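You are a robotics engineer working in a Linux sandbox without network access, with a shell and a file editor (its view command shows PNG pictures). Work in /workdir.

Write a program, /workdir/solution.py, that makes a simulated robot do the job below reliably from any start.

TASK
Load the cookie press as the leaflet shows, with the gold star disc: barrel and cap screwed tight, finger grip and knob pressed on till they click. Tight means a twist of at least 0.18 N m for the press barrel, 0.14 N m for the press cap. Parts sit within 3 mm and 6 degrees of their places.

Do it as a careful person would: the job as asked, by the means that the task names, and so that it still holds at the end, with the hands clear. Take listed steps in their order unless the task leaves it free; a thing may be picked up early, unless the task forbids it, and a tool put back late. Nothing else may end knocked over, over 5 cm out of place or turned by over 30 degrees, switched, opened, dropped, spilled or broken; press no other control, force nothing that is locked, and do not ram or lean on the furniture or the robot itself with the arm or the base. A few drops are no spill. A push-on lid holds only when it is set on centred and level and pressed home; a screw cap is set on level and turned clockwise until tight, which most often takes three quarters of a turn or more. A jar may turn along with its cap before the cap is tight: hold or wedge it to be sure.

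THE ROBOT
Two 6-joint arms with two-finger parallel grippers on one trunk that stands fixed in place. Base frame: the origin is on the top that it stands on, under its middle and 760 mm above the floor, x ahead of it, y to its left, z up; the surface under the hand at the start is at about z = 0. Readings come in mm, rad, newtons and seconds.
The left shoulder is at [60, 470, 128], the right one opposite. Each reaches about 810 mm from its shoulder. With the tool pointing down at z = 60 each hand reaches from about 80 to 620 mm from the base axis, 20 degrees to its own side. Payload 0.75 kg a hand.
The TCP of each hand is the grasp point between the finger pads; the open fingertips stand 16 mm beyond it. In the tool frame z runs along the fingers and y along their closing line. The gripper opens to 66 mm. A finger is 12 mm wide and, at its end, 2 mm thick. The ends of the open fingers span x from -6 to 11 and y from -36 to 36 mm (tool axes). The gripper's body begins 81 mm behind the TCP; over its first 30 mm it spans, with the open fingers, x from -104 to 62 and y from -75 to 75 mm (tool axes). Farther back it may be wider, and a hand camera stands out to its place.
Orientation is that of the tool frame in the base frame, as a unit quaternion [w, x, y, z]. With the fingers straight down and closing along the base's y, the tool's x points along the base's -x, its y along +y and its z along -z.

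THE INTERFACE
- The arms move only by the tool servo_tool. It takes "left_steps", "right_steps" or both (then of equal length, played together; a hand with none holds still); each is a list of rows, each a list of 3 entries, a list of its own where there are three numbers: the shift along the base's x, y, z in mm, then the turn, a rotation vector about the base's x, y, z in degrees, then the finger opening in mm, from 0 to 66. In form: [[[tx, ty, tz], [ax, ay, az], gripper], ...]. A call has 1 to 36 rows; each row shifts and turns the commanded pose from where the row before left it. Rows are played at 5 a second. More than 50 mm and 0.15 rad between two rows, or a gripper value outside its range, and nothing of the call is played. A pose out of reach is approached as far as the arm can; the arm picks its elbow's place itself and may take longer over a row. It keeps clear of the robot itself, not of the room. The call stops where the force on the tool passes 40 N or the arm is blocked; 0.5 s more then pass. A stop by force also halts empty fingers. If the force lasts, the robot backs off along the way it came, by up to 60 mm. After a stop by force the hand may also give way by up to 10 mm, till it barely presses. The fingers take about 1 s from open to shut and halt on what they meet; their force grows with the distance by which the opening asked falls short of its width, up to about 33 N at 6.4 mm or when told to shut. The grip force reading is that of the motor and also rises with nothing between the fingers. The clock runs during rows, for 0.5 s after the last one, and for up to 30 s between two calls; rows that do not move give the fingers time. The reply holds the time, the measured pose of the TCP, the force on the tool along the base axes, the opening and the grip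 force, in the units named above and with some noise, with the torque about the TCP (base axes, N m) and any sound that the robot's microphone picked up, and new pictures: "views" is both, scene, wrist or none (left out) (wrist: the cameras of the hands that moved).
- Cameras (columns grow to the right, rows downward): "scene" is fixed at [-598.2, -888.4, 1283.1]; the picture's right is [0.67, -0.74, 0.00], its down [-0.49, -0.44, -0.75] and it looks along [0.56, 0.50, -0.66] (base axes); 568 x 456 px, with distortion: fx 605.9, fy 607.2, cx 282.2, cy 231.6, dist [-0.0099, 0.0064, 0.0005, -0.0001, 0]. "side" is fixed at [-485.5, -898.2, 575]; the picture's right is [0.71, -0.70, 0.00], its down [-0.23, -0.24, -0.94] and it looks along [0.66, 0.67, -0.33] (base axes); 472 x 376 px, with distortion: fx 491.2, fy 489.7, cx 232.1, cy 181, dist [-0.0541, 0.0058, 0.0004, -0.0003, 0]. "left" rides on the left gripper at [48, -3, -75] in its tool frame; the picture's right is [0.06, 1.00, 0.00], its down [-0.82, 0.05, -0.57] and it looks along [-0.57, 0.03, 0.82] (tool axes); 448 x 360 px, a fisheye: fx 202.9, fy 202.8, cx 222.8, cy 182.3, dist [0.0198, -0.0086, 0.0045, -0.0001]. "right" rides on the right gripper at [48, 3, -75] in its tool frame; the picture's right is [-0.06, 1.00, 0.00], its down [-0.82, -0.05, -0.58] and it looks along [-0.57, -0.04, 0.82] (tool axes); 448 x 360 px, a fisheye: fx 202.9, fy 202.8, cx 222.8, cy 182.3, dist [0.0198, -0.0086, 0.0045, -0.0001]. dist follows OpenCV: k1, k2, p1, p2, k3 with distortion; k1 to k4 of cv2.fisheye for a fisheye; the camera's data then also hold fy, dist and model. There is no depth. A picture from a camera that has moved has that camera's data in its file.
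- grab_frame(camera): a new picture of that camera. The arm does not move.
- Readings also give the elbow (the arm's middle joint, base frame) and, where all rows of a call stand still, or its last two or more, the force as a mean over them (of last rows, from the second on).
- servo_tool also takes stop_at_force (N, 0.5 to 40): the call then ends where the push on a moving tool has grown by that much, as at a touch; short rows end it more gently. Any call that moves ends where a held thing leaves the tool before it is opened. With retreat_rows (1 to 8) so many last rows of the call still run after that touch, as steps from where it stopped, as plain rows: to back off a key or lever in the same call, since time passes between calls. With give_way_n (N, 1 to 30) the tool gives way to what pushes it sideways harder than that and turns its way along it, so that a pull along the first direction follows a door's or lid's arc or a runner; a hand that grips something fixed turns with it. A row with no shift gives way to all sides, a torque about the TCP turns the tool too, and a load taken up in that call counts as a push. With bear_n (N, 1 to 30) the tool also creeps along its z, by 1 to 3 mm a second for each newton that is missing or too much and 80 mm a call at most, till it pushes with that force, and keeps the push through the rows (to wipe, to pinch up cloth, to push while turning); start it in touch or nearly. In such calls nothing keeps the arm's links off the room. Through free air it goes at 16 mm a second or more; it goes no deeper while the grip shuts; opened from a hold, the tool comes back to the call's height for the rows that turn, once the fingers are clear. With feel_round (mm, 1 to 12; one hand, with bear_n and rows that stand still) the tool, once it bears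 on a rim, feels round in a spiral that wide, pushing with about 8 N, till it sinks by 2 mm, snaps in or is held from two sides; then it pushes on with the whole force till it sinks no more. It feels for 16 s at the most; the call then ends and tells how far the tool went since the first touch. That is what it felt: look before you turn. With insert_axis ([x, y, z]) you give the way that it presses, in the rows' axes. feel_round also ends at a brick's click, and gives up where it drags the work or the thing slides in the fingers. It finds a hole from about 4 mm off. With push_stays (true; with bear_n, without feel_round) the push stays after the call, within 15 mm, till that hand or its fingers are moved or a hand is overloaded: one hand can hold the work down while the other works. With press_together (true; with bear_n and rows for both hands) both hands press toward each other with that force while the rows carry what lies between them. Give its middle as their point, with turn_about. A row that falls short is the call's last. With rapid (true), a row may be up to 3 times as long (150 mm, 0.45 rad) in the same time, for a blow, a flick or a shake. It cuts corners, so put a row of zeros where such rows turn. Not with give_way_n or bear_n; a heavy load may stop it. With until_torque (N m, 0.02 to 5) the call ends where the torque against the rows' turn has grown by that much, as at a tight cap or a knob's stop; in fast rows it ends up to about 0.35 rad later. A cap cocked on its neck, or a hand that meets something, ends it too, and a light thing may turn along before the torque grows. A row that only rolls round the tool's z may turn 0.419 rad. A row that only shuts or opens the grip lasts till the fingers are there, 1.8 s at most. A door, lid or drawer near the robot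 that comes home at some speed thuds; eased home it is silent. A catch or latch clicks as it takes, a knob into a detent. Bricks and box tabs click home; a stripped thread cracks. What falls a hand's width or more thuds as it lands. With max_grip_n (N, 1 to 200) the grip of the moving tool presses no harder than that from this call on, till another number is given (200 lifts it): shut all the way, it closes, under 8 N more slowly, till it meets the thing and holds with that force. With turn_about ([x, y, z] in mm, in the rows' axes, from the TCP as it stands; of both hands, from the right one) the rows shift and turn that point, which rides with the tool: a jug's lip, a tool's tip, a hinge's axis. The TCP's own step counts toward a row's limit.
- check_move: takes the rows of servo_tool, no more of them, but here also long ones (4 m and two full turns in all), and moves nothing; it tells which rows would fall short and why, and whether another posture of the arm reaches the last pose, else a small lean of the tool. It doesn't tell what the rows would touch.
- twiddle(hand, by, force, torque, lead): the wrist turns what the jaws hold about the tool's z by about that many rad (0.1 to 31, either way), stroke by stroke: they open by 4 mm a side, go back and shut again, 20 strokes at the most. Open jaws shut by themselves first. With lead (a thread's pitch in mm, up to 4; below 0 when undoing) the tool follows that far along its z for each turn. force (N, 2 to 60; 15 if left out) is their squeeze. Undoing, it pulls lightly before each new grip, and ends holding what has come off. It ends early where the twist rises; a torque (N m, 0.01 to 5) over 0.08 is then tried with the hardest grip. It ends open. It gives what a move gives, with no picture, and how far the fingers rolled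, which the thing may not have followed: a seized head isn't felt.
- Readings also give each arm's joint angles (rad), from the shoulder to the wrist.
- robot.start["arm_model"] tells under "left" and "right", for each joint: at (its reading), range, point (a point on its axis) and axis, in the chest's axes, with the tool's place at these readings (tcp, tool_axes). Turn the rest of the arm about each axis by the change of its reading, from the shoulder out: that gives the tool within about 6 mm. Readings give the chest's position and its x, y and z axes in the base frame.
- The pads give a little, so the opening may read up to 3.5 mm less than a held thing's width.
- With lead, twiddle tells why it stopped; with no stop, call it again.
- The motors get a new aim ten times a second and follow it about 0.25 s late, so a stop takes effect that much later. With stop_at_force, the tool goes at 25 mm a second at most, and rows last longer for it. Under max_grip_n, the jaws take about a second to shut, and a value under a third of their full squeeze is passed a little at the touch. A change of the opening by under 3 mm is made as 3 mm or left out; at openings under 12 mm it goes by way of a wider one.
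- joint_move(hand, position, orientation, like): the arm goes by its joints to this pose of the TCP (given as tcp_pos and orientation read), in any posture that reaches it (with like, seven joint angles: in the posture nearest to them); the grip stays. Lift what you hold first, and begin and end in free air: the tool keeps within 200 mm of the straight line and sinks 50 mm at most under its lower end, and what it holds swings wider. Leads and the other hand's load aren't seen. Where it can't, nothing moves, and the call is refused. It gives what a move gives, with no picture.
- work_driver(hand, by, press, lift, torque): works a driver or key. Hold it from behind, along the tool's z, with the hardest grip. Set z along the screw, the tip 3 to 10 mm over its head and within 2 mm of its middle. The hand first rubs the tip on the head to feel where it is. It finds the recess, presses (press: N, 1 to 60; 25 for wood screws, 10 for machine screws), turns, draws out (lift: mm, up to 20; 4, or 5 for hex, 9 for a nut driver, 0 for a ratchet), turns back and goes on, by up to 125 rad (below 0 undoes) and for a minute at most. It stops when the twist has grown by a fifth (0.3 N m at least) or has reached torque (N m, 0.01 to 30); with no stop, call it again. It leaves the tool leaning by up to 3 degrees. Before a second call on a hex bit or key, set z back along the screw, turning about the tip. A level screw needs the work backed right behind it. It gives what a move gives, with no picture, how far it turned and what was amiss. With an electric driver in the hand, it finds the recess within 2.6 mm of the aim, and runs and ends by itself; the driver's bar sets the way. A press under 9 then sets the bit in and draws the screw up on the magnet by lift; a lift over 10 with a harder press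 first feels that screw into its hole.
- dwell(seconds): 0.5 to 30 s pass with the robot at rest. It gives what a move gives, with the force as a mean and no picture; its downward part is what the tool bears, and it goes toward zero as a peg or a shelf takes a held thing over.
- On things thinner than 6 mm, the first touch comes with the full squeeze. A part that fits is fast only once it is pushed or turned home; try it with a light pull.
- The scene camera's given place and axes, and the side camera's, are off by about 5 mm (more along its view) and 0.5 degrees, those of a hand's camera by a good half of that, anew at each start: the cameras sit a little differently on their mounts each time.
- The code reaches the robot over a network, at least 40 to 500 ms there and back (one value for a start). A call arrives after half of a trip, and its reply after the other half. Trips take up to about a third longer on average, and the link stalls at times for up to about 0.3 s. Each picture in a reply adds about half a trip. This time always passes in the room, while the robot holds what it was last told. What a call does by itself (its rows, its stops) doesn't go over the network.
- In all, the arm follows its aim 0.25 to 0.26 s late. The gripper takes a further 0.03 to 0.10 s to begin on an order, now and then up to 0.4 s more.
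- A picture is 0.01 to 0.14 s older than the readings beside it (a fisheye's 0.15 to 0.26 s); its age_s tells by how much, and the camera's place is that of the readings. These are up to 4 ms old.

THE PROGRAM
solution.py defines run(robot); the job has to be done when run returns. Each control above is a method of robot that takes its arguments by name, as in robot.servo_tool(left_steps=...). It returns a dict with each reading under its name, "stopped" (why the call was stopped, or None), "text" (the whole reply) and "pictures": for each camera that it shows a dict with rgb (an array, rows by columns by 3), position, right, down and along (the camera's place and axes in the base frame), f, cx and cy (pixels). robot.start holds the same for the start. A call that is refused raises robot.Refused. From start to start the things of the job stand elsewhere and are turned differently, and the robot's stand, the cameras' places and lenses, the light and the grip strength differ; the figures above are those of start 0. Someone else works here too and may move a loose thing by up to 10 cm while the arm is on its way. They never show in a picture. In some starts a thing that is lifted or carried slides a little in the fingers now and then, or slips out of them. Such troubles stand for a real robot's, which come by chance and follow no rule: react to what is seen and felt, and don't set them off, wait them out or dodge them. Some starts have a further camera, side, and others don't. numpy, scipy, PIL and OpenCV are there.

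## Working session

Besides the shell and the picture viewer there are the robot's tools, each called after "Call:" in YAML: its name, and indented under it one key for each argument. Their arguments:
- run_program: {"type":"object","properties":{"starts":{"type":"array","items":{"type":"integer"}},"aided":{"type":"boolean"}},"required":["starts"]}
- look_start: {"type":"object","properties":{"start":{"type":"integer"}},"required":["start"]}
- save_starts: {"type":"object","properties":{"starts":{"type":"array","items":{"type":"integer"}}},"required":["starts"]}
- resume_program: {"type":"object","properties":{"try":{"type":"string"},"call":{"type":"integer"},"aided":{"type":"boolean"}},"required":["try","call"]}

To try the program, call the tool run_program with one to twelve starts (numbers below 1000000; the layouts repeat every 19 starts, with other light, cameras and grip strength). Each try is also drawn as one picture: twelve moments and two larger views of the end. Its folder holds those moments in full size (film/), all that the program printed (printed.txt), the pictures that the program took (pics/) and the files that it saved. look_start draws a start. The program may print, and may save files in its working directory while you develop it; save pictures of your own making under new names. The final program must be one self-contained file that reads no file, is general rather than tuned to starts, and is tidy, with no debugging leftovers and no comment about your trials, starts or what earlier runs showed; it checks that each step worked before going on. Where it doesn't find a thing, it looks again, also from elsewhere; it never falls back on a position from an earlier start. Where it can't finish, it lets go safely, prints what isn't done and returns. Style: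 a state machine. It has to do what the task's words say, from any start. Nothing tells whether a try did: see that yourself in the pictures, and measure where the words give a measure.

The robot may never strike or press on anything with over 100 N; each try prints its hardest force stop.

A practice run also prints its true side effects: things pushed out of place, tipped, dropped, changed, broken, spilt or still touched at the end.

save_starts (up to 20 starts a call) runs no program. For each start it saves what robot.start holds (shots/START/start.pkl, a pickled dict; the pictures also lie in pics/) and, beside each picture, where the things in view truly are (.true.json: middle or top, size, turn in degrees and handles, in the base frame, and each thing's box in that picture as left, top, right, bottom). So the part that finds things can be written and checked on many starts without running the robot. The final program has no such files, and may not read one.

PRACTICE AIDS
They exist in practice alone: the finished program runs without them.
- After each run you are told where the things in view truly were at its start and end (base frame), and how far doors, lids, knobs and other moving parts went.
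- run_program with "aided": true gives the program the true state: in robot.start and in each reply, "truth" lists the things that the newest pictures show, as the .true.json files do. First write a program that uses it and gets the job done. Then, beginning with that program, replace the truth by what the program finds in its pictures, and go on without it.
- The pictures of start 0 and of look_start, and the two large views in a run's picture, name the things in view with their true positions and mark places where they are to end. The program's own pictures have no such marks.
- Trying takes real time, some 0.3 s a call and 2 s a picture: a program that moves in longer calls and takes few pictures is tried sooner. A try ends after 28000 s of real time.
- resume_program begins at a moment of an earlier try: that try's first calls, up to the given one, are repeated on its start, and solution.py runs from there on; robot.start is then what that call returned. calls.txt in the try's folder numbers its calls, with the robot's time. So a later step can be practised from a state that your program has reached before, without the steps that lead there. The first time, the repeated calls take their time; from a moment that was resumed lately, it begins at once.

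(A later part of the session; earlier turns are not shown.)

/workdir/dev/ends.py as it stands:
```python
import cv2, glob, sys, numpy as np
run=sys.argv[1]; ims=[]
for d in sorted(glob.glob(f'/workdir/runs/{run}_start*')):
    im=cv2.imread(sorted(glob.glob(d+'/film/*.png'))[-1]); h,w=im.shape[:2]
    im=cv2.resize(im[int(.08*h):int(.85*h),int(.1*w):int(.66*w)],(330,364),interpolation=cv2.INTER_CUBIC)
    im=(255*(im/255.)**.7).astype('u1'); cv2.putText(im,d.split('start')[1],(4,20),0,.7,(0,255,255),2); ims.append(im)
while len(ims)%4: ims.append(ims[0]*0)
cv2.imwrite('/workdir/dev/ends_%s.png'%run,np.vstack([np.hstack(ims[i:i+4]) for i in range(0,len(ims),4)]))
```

Call:
run_program:
  starts: [186,187,188,189,190,191,192,193,194]

```text
start 186: the program ran to its end; ended at 768 s after 612 calls; force stops 0; side effects: none; picture: runs/037_start186/film.png
truly, at the start (base frame, mm): cookie press foot middle [240.0, 93.0, 26.0], turned -99.0 degrees; star disc middle [192.0, 202.0, 21.0], turned -99.0 degrees; dough log middle [322.0, 282.0, 51.0], turned -99.0 degrees; press plunger middle [299.0, -43.0, 66.0], turned -99.0 degrees; press barrel middle [338.0, 194.0, 70.0], turned -99.0 degrees; press cap middle [173.0, -8.0, 26.0], turned -99.0 degrees; finger grip middle [344.0, 76.0, 18.0], turned -99.0 degrees; plunger knob middle [247.0, -116.0, 28.0], turned -99.0 degrees; wire bail middle [440.0, 458.0, 299.0], turned to 0.0 degrees (shut 0.0, open 115.0); bottle stopper middle [440.0, 458.0, 305.0], turned 12.0 degrees; cream jug middle [416.0, -583.0, 73.0], turned -168.0 degrees; glass water bottle middle [440.0, 458.0, 153.0], turned 12.0 degrees; cup of rice middle [269.0, -472.0, 26.0], turned -8.0 degrees; beach stone middle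 [579.0, 447.0, 160.0], turned -159.0 degrees; orange half middle [322.0, -308.0, 28.0], turned -8.0 degrees; orange half middle [257.0, -334.0, 28.0], turned -8.0 degrees
truly, at the end (base frame, mm): cookie press foot middle [237.0, 116.0, 26.0], turned -160.0 degrees; star disc middle [237.0, 116.0, 25.0], turned 173.0 degrees; dough log middle [236.0, 117.0, 65.0], turned -116.0 degrees; press plunger middle [237.0, 116.0, 158.0], turned -117.0 degrees; press barrel middle [237.0, 116.0, 83.0], turned -14.0 degrees; press cap middle [237.0, 116.0, 143.0], turned 34.0 degrees; finger grip middle [237.0, 116.0, 151.0], turned 106.0 degrees; plunger knob middle [237.0, 116.0, 216.0], turned -100.0 degrees; cup of rice middle [269.0, -472.0, 26.0], turned -8.0 degrees; orange half middle [257.0, -334.0, 28.0], turned -8.0 degrees; orange half middle [322.0, -308.0, 28.0], turned -8.0 degrees; fruit plate middle [282.0, -302.0, 11.0], turned -8.0 degrees; orange half middle [266.0, -265.0, 28.0], turned -7.0 degrees; wire bail middle [440.0, 458.0, 299.0], turned to 0.0 degrees (shut 0.0, open 115.0); bottle stopper middle [440.0, 458.0, 305.0], turned 12.0 degrees; clover disc middle [207.0, 291.0, 21.0], turned -99.0 degrees
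truly, parts that move: wire bail turns from 0 (shut) to 115 (open) degrees: 0 at the start, 0 to 0 on the way, 0 at the end

start 187: the program ran to its end; ended at 818 s after 593 calls; force stops 0; side effects: none; picture: runs/037_start187/film.png
truly, at the start (base frame, mm): cookie press foot middle [250.0, 108.0, 26.0], turned -96.0 degrees; star disc middle [197.0, 215.0, 21.0], turned -96.0 degrees; dough log middle [322.0, 301.0, 51.0], turned -96.0 degrees; press plunger middle [316.0, -25.0, 66.0], turned -96.0 degrees; press barrel middle [343.0, 214.0, 70.0], turned -96.0 degrees; press cap middle [188.0, 4.0, 26.0], turned -96.0 degrees; finger grip middle [355.0, 97.0, 18.0], turned -96.0 degrees; plunger knob middle [267.0, -100.0, 28.0], turned -96.0 degrees; bottle stopper middle [435.0, 455.0, 305.0], turned 14.0 degrees; wire bail middle [435.0, 455.0, 299.0], turned to 0.0 degrees (shut 0.0, open 115.0); cream jug middle [435.0, -587.0, 73.0], turned -166.0 degrees; cup of rice middle [286.0, -479.0, 26.0], turned -6.0 degrees; orange half middle [335.0, -314.0, 28.0], turned -6.0 degrees; orange half middle [270.0, -342.0, 28.0], turned -6.0 degrees; fruit plate middle [294.0, -309.0, 11.0], turned -6.0 degrees; walnut middle [263.0, -628.0, 23.0], turned 84.0 degrees
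truly, at the end (base frame, mm): cookie press foot middle [241.0, 125.0, 26.0], turned -129.0 degrees; star disc middle [241.0, 123.0, 25.0], turned -154.0 degrees; dough log middle [240.0, 124.0, 65.0], turned -107.0 degrees; press plunger middle [242.0, 124.0, 158.0], turned -104.0 degrees; press barrel middle [241.0, 125.0, 83.0], turned 20.0 degrees; press cap middle [241.0, 125.0, 143.0], turned 40.0 degrees; finger grip middle [241.0, 125.0, 151.0], turned 105.0 degrees; plunger knob middle [242.0, 124.0, 216.0], turned -97.0 degrees; orange half middle [270.0, -342.0, 28.0], turned -6.0 degrees; cup of rice middle [286.0, -479.0, 26.0], turned -6.0 degrees; orange half middle [335.0, -314.0, 28.0], turned -6.0 degrees; fruit plate middle [294.0, -309.0, 11.0], turned -6.0 degrees; orange half middle [278.0, -272.0, 28.0], turned -6.0 degrees; wire bail middle [435.0, 455.0, 299.0], turned to 0.0 degrees (shut 0.0, open 115.0); bottle stopper middle [435.0, 455.0, 305.0], turned 14.0 degrees; clover disc middle [207.0, 304.0, 21.0], turned -96.0 degrees
truly, parts that move: wire bail turns from 0 (shut) to 115 (open) degrees: 0 at the start, 0 to 0 on the way, 0 at the end

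start 188: the program ran to its end; ended at 783 s after 612 calls; force stops 0; side effects: none; picture: runs/037_start188/film.png
truly, at the start (base frame, mm): cookie press foot middle [190.0, 40.0, 26.0], turned -80.0 degrees; star disc middle [109.0, 127.0, 21.0], turned -80.0 degrees; dough log middle [205.0, 245.0, 51.0], turned -80.0 degrees; press plunger middle [290.0, -70.0, 66.0], turned -80.0 degrees; press barrel middle [249.0, 167.0, 70.0], turned -80.0 degrees; press cap middle [160.0, -77.0, 26.0], turned -80.0 degrees; finger grip middle [293.0, 58.0, 18.0], turned -80.0 degrees; plunger knob middle [265.0, -155.0, 28.0], turned -80.0 degrees; bottle stopper middle [278.0, 418.0, 305.0], turned 31.0 degrees; wire bail middle [278.0, 418.0, 299.0], turned to 0.0 degrees (shut 0.0, open 115.0); cup of rice middle [407.0, -519.0, 26.0], turned 11.0 degrees; orange half middle [353.0, -392.0, 28.0], turned 11.0 degrees; orange half middle [406.0, -346.0, 28.0], turned 11.0 degrees; fruit plate middle [366.0, -354.0, 11.0], turned 11.0 degrees; beach stone middle [422.0, 406.0, 162.0], turned 56.0 degrees; beach stone middle [455.0, 366.0, 162.0], turned 120.0 degrees
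truly, at the end (base frame, mm): cookie press foot middle [183.0, 45.0, 26.0], turned -173.0 degrees; star disc middle [182.0, 44.0, 25.0], turned 139.0 degrees; dough log middle [183.0, 47.0, 65.0], turned -139.0 degrees; press plunger middle [183.0, 45.0, 158.0], turned -128.0 degrees; press barrel middle [183.0, 45.0, 83.0], turned -38.0 degrees; press cap middle [183.0, 45.0, 143.0], turned -155.0 degrees; finger grip middle [183.0, 45.0, 151.0], turned -59.0 degrees; plunger knob middle [183.0, 45.0, 216.0], turned -55.0 degrees; orange half middle [353.0, -392.0, 28.0], turned 11.0 degrees; orange half middle [340.0, -323.0, 28.0], turned 11.0 degrees; bottle stopper middle [278.0, 418.0, 305.0], turned 31.0 degrees; wire bail middle [278.0, 418.0, 299.0], turned to 0.0 degrees (shut 0.0, open 115.0); fruit plate middle [366.0, -354.0, 11.0], turned 11.0 degrees; orange half middle [406.0, -346.0, 28.0], turned 11.0 degrees; cup of rice middle [407.0, -519.0, 26.0], turned 11.0 degrees; clover disc middle [93.0, 215.0, 21.0], turned -80.0 degrees
truly, parts that move: wire bail turns from 0 (shut) to 115 (open) degrees: 0 at the start, 0 to 0 on the way, 0 at the end

start 189: the program ran to its end; ended at 832 s after 632 calls; force stops 0; side effects: none; picture: runs/037_start189/film.png
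truly, at the start (base frame, mm): cookie press foot middle [198.0, 115.0, 26.0], turned -87.0 degrees; star disc middle [128.0, 212.0, 21.0], turned -87.0 degrees; dough log middle [238.0, 318.0, 51.0], turned -87.0 degrees; press plunger middle [284.0, -6.0, 66.0], turned -87.0 degrees; press barrel middle [272.0, 234.0, 70.0], turned -87.0 degrees; press cap middle [153.0, 3.0, 26.0], turned -87.0 degrees; finger grip middle [303.0, 121.0, 18.0], turned -87.0 degrees; plunger knob middle [248.0, -87.0, 28.0], turned -87.0 degrees; wire bail middle [321.0, 475.0, 299.0], turned to 0.0 degrees (shut 0.0, open 115.0); bottle stopper middle [321.0, 475.0, 305.0], turned 24.0 degrees; beach stone middle [463.0, 445.0, 162.0], turned 49.0 degrees; glass water bottle middle [321.0, 475.0, 153.0], turned 24.0 degrees; beach stone middle [491.0, 401.0, 162.0], turned 113.0 degrees; beach stone middle [460.0, 491.0, 160.0], turned -147.0 degrees; beach stone middle [496.0, 431.0, 145.0], turned -102.0 degrees; beach stone middle [520.0, 353.0, 130.0], turned 10.0 degrees
truly, at the end (base frame, mm): cookie press foot middle [188.0, 136.0, 26.0], turned -146.0 degrees; star disc middle [187.0, 136.0, 25.0], turned 165.0 degrees; dough log middle [187.0, 138.0, 65.0], turned -124.0 degrees; press plunger middle [188.0, 137.0, 158.0], turned -111.0 degrees; press barrel middle [188.0, 136.0, 83.0], turned -23.0 degrees; press cap middle [188.0, 136.0, 143.0], turned 38.0 degrees; finger grip middle [188.0, 136.0, 151.0], turned 105.0 degrees; plunger knob middle [188.0, 137.0, 216.0], turned -87.0 degrees; orange half middle [298.0, -338.0, 28.0], turned 4.0 degrees; cup of rice middle [337.0, -471.0, 26.0], turned 4.0 degrees; bottle stopper middle [321.0, 475.0, 305.0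], turned 24.0 degrees; wire bail middle [321.0, 475.0, 299.0], turned to 0.0 degrees (shut 0.0, open 115.0); orange half middle [294.0, -269.0, 28.0], turned 4.0 degrees; fruit plate middle [316.0, -302.0, 11.0], turned 4.0 degrees; orange half middle [357.0, -300.0, 28.0], turned 4.0 degrees; clover disc middle [124.0, 302.0, 21.0], turned -87.0 degrees
truly, parts that move: wire bail turns from 0 (shut) to 115 (open) degrees: 0 at the start, 0 to 0 on the way, 0 at the end

start 190: the program ran to its end; ended at 876 s after 598 calls; force stops 0; side effects: none; picture: runs/037_start190/film.png
truly, at the start (base frame, mm): cookie press foot middle [212.0, 17.0, 26.0], turned -97.0 degrees; star disc middle [161.0, 125.0, 21.0], turned -97.0 degrees; dough log middle [288.0, 209.0, 51.0], turned -97.0 degrees; press plunger middle [276.0, -117.0, 66.0], turned -97.0 degrees; press barrel middle [307.0, 121.0, 70.0], turned -97.0 degrees; press cap middle [149.0, -85.0, 26.0], turned -97.0 degrees; finger grip middle [317.0, 4.0, 18.0], turned -97.0 degrees; plunger knob middle [226.0, -191.0, 28.0], turned -97.0 degrees; wire bail middle [402.0, 380.0, 299.0], turned to 0.0 degrees (shut 0.0, open 115.0); bottle stopper middle [402.0, 380.0, 305.0], turned 15.0 degrees; glass water bottle middle [402.0, 380.0, 153.0], turned 15.0 degrees; baking board middle [232.0, 15.0, 10.0], turned -97.0 degrees; clover disc middle [172.0, 214.0, 21.0], turned -97.0 degrees; beach stone middle [559.0, 282.0, 162.0], turned 104.0 degrees; beach stone middle [538.0, 329.0, 162.0], turned 41.0 degrees; beach stone middle [568.0, 310.0, 145.0], turned -111.0 degrees
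truly, at the end (base frame, mm): cookie press foot middle [206.0, 27.0, 26.0], turned -120.0 degrees; star disc middle [205.0, 28.0, 25.0], turned -157.0 degrees; dough log middle [205.0, 28.0, 65.0], turned -117.0 degrees; press plunger middle [207.0, 27.0, 158.0], turned -106.0 degrees; press barrel middle [206.0, 27.0, 83.0], turned 15.0 degrees; press cap middle [206.0, 27.0, 143.0], turned -88.0 degrees; finger grip middle [206.0, 27.0, 151.0], turned -57.0 degrees; plunger knob middle [207.0, 27.0, 216.0], turned -110.0 degrees; orange half middle [253.0, -419.0, 28.0], turned -5.0 degrees; orange half middle [317.0, -390.0, 28.0], turned -5.0 degrees; orange half middle [260.0, -350.0, 28.0], turned -5.0 degrees; fruit plate middle [276.0, -386.0, 11.0], turned -5.0 degrees; bottle stopper middle [402.0, 380.0, 305.0], turned 15.0 degrees; wire bail middle [402.0, 380.0, 299.0], turned to 0.0 degrees (shut 0.0, open 115.0); cup of rice middle [271.0, -557.0, 26.0], turned -5.0 degrees; clover disc middle [173.0, 214.0, 21.0], turned -97.0 degrees
truly, parts that move: wire bail turns from 0 (shut) to 115 (open) degrees: 0 at the start, 0 to 0 on the way, 0 at the end

start 191: the simulator could not run this start; take another

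start 192: the program ran to its end; ended at 978 s after 643 calls; force stops 0; side effects: none; picture: runs/037_start192/film.png
truly, at the start (base frame, mm): cookie press foot middle [221.0, 48.0, 26.0], turned -86.0 degrees; star disc middle [148.0, 143.0, 21.0], turned -86.0 degrees; dough log middle [256.0, 251.0, 51.0], turned -86.0 degrees; press plunger middle [309.0, -71.0, 66.0], turned -86.0 degrees; press barrel middle [292.0, 168.0, 70.0], turned -86.0 degrees; press cap middle [179.0, -66.0, 26.0], turned -86.0 degrees; finger grip middle [325.0, 55.0, 18.0], turned -86.0 degrees; plunger knob middle [275.0, -154.0, 28.0], turned -86.0 degrees; wire bail middle [354.0, 442.0, 299.0], turned to 0.0 degrees (shut 0.0, open 115.0); bottle stopper middle [354.0, 442.0, 305.0], turned 22.0 degrees; glass water bottle middle [354.0, 442.0, 153.0], turned 22.0 degrees; baking board middle [240.0, 49.0, 10.0], turned -86.0 degrees; beach stone middle [522.0, 363.0, 162.0], turned 111.0 degrees; clover disc middle [142.0, 233.0, 21.0], turned -86.0 degrees; beach stone middle [568.0, 359.0, 156.0], turned 74.0 degrees; glass globe vase middle [526.0, 407.0, 122.0], turned 2.0 degrees
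truly, at the end (base frame, mm): cookie press foot middle [218.0, 69.0, 26.0], turned -134.0 degrees; star disc middle [218.0, 70.0, 25.0], turned 176.0 degrees; dough log middle [218.0, 70.0, 65.0], turned -109.0 degrees; press plunger middle [218.0, 69.0, 158.0], turned -95.0 degrees; press barrel middle [218.0, 69.0, 83.0], turned -10.0 degrees; press cap middle [218.0, 69.0, 143.0], turned 26.0 degrees; finger grip middle [218.0, 69.0, 151.0], turned 92.0 degrees; plunger knob middle [218.0, 69.0, 216.0], turned -110.0 degrees; orange half middle [304.0, -370.0, 28.0], turned 2.0 degrees; orange half middle [302.0, -300.0, 28.0], turned 2.0 degrees; orange half middle [364.0, -333.0, 28.0], turned 2.0 degrees; fruit plate middle [323.0, -334.0, 11.0], turned 2.0 degrees; cup of rice middle [339.0, -504.0, 26.0], turned 2.0 degrees; wire bail middle [354.0, 442.0, 299.0], turned to 0.0 degrees (shut 0.0, open 115.0); bottle stopper middle [354.0, 442.0, 305.0], turned 22.0 degrees; clover disc middle [142.0, 233.0, 21.0], turned -86.0 degrees
truly, parts that move: wire bail turns from 0 (shut) to 115 (open) degrees: 0 at the start, 0 to 0 on the way, 0 at the end

start 193: the program ran to its end; ended at 806 s after 627 calls; force stops 0; side effects: none; picture: runs/037_start193/film.png
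truly, at the start (base frame, mm): cookie press foot middle [188.0, 47.0, 26.0], turned -85.0 degrees; star disc middle [116.0, 141.0, 21.0], turned -85.0 degrees; dough log middle [222.0, 250.0, 51.0], turned -85.0 degrees; press plunger middle [278.0, -72.0, 66.0], turned -85.0 degrees; press barrel middle [259.0, 168.0, 70.0], turned -85.0 degrees; press cap middle [147.0, -67.0, 26.0], turned -85.0 degrees; finger grip middle [293.0, 55.0, 18.0], turned -85.0 degrees; plunger knob middle [244.0, -154.0, 28.0], turned -85.0 degrees; bottle stopper middle [308.0, 406.0, 305.0], turned 24.0 degrees; wire bail middle [308.0, 406.0, 299.0], turned to 0.0 degrees (shut 0.0, open 115.0); baking board middle [208.0, 48.0, 10.0], turned -85.0 degrees; glass water bottle middle [308.0, 406.0, 153.0], turned 24.0 degrees; beach stone middle [450.0, 378.0, 162.0], turned 50.0 degrees; beach stone middle [479.0, 334.0, 162.0], turned 113.0 degrees; beach stone middle [447.0, 424.0, 160.0], turned -147.0 degrees; beach stone middle [483.0, 364.0, 145.0], turned -101.0 degrees
truly, at the end (base frame, mm): cookie press foot middle [182.0, 60.0, 26.0], turned -148.0 degrees; star disc middle [182.0, 60.0, 25.0], turned 163.0 degrees; dough log middle [183.0, 62.0, 65.0], turned -119.0 degrees; press plunger middle [182.0, 60.0, 158.0], turned -104.0 degrees; press barrel middle [182.0, 60.0, 83.0], turned -14.0 degrees; press cap middle [182.0, 60.0, 143.0], turned 31.0 degrees; finger grip middle [182.0, 60.0, 151.0], turned -57.0 degrees; plunger knob middle [182.0, 60.0, 216.0], turned -49.0 degrees; orange half middle [292.0, -407.0, 28.0], turned 4.0 degrees; orange half middle [287.0, -338.0, 28.0], turned 4.0 degrees; orange half middle [350.0, -368.0, 28.0], turned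 4.0 degrees; fruit plate middle [310.0, -371.0, 11.0], turned 4.0 degrees; wire bail middle [308.0, 406.0, 299.0], turned to 0.0 degrees (shut 0.0, open 115.0); bottle stopper middle [308.0, 406.0, 305.0], turned 24.0 degrees; cup of rice middle [332.0, -540.0, 26.0], turned 4.0 degrees; clover disc middle [109.0, 231.0, 21.0], turned -85.0 degrees
truly, parts that move: wire bail turns from 0 (shut) to 115 (open) degrees: 0 at the start, 0 to 0 on the way, 0 at the end

start 194: the program ran to its end; ended at 936 s after 597 calls; force stops 0; side effects: none; picture: runs/037_start194/film.png
truly, at the start (base frame, mm): cookie press foot middle [202.0, 104.0, 26.0], turned -89.0 degrees; star disc middle [136.0, 203.0, 21.0], turned -89.0 degrees; dough log middle [250.0, 305.0, 51.0], turned -89.0 degrees; press plunger middle [283.0, -20.0, 66.0], turned -89.0 degrees; press barrel middle [281.0, 220.0, 70.0], turned -89.0 degrees; press cap middle [153.0, -7.0, 26.0], turned -89.0 degrees; finger grip middle [307.0, 105.0, 18.0], turned -89.0 degrees; plunger knob middle [244.0, -101.0, 28.0], turned -89.0 degrees; wire bail middle [346.0, 463.0, 299.0], turned to 0.0 degrees (shut 0.0, open 115.0); bottle stopper middle [346.0, 463.0, 305.0], turned 21.0 degrees; glass water bottle middle [346.0, 463.0, 153.0], turned 21.0 degrees; cream jug middle [473.0, -570.0, 73.0], turned -159.0 degrees; cup of rice middle [312.0, -482.0, 26.0], turned 1.0 degrees; beach stone middle [485.0, 473.0, 160.0], turned -150.0 degrees; beach stone middle [486.0, 427.0, 162.0], turned 46.0 degrees; beach stone middle [474.0, 367.0, 145.0], turned 160.0 degrees
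truly, at the end (base frame, mm): cookie press foot middle [201.0, 121.0, 26.0], turned 177.0 degrees; star disc middle [202.0, 121.0, 25.0], turned 126.0 degrees; dough log middle [201.0, 121.0, 65.0], turned -144.0 degrees; press plunger middle [201.0, 122.0, 158.0], turned -137.0 degrees; press barrel middle [201.0, 121.0, 83.0], turned -48.0 degrees; press cap middle [201.0, 121.0, 143.0], turned 3.0 degrees; finger grip middle [201.0, 121.0, 151.0], turned 105.0 degrees; plunger knob middle [201.0, 122.0, 216.0], turned -102.0 degrees; orange half middle [280.0, -347.0, 28.0], turned 1.0 degrees; cup of rice middle [312.0, -482.0, 26.0], turned 1.0 degrees; bottle stopper middle [346.0, 463.0, 305.0], turned 21.0 degrees; wire bail middle [346.0, 463.0, 299.0], turned to 0.0 degrees (shut 0.0, open 115.0); orange half middle [341.0, -312.0, 28.0], turned 1.0 degrees; fruit plate middle [300.0, -312.0, 11.0], turned 1.0 degrees; orange half middle [280.0, -277.0, 28.0], turned 1.0 degrees; clover disc middle [135.0, 293.0, 21.0], turned -89.0 degrees
truly, parts that move: wire bail turns from 0 (shut) to 115 (open) degrees: 0 at the start, 0 to 0 on the way, 0 at the end
```

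```bash
cd /workdir; md5sum solution.py runs/037_start194/solution.py runs/035_start174/solution.py; python3 dev/ends.py 037; grep -H . runs/035_*/printed.txt runs/037_*/printed.txt | cut -c1-130
```

```text
56c07540d6bc5a00bd8fa19dbbefa83a  solution.py
56c07540d6bc5a00bd8fa19dbbefa83a  runs/037_start194/solution.py
56c07540d6bc5a00bd8fa19dbbefa83a  runs/035_start174/solution.py
runs/035_start174/printed.txt:Setback: the barrel slid in the fingers.
runs/035_start179/printed.txt:Setback: the finger grip isn't where it seemed to be.
runs/035_start181/printed.txt:Setback: the left arm stopped in row 9 (left hand): the held thing left the tool; the commanded pose
runs/035_start182/printed.txt:Setback: the left arm stopped in row 9 (left hand): the held thing left the tool; the commanded pose
runs/035_start183/printed.txt:Setback: the left arm stopped in row 5 (left hand): the held thing left the tool; the commanded pose
runs/035_start184/printed.txt:Setback: the dough isn't where it was.
runs/035_start185/printed.txt:Setback: the dough isn't where it was.
```

View /workdir/dev/ends_037.png

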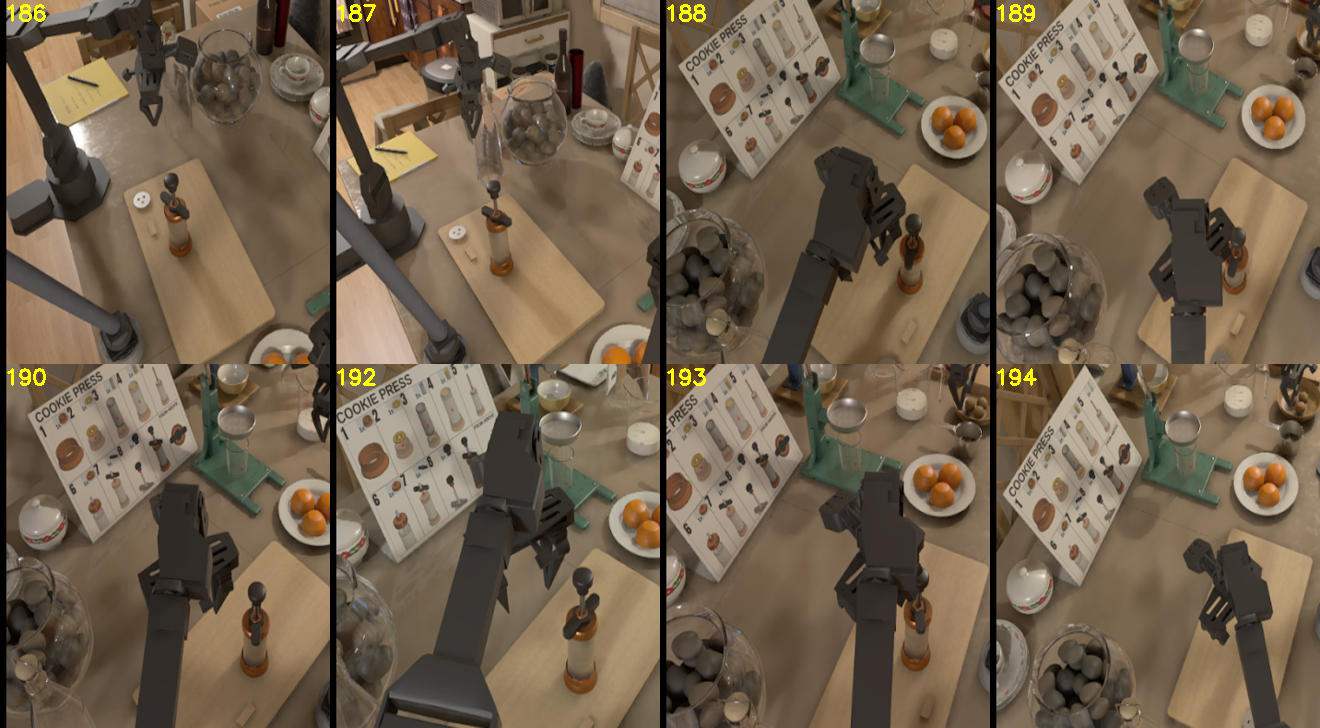

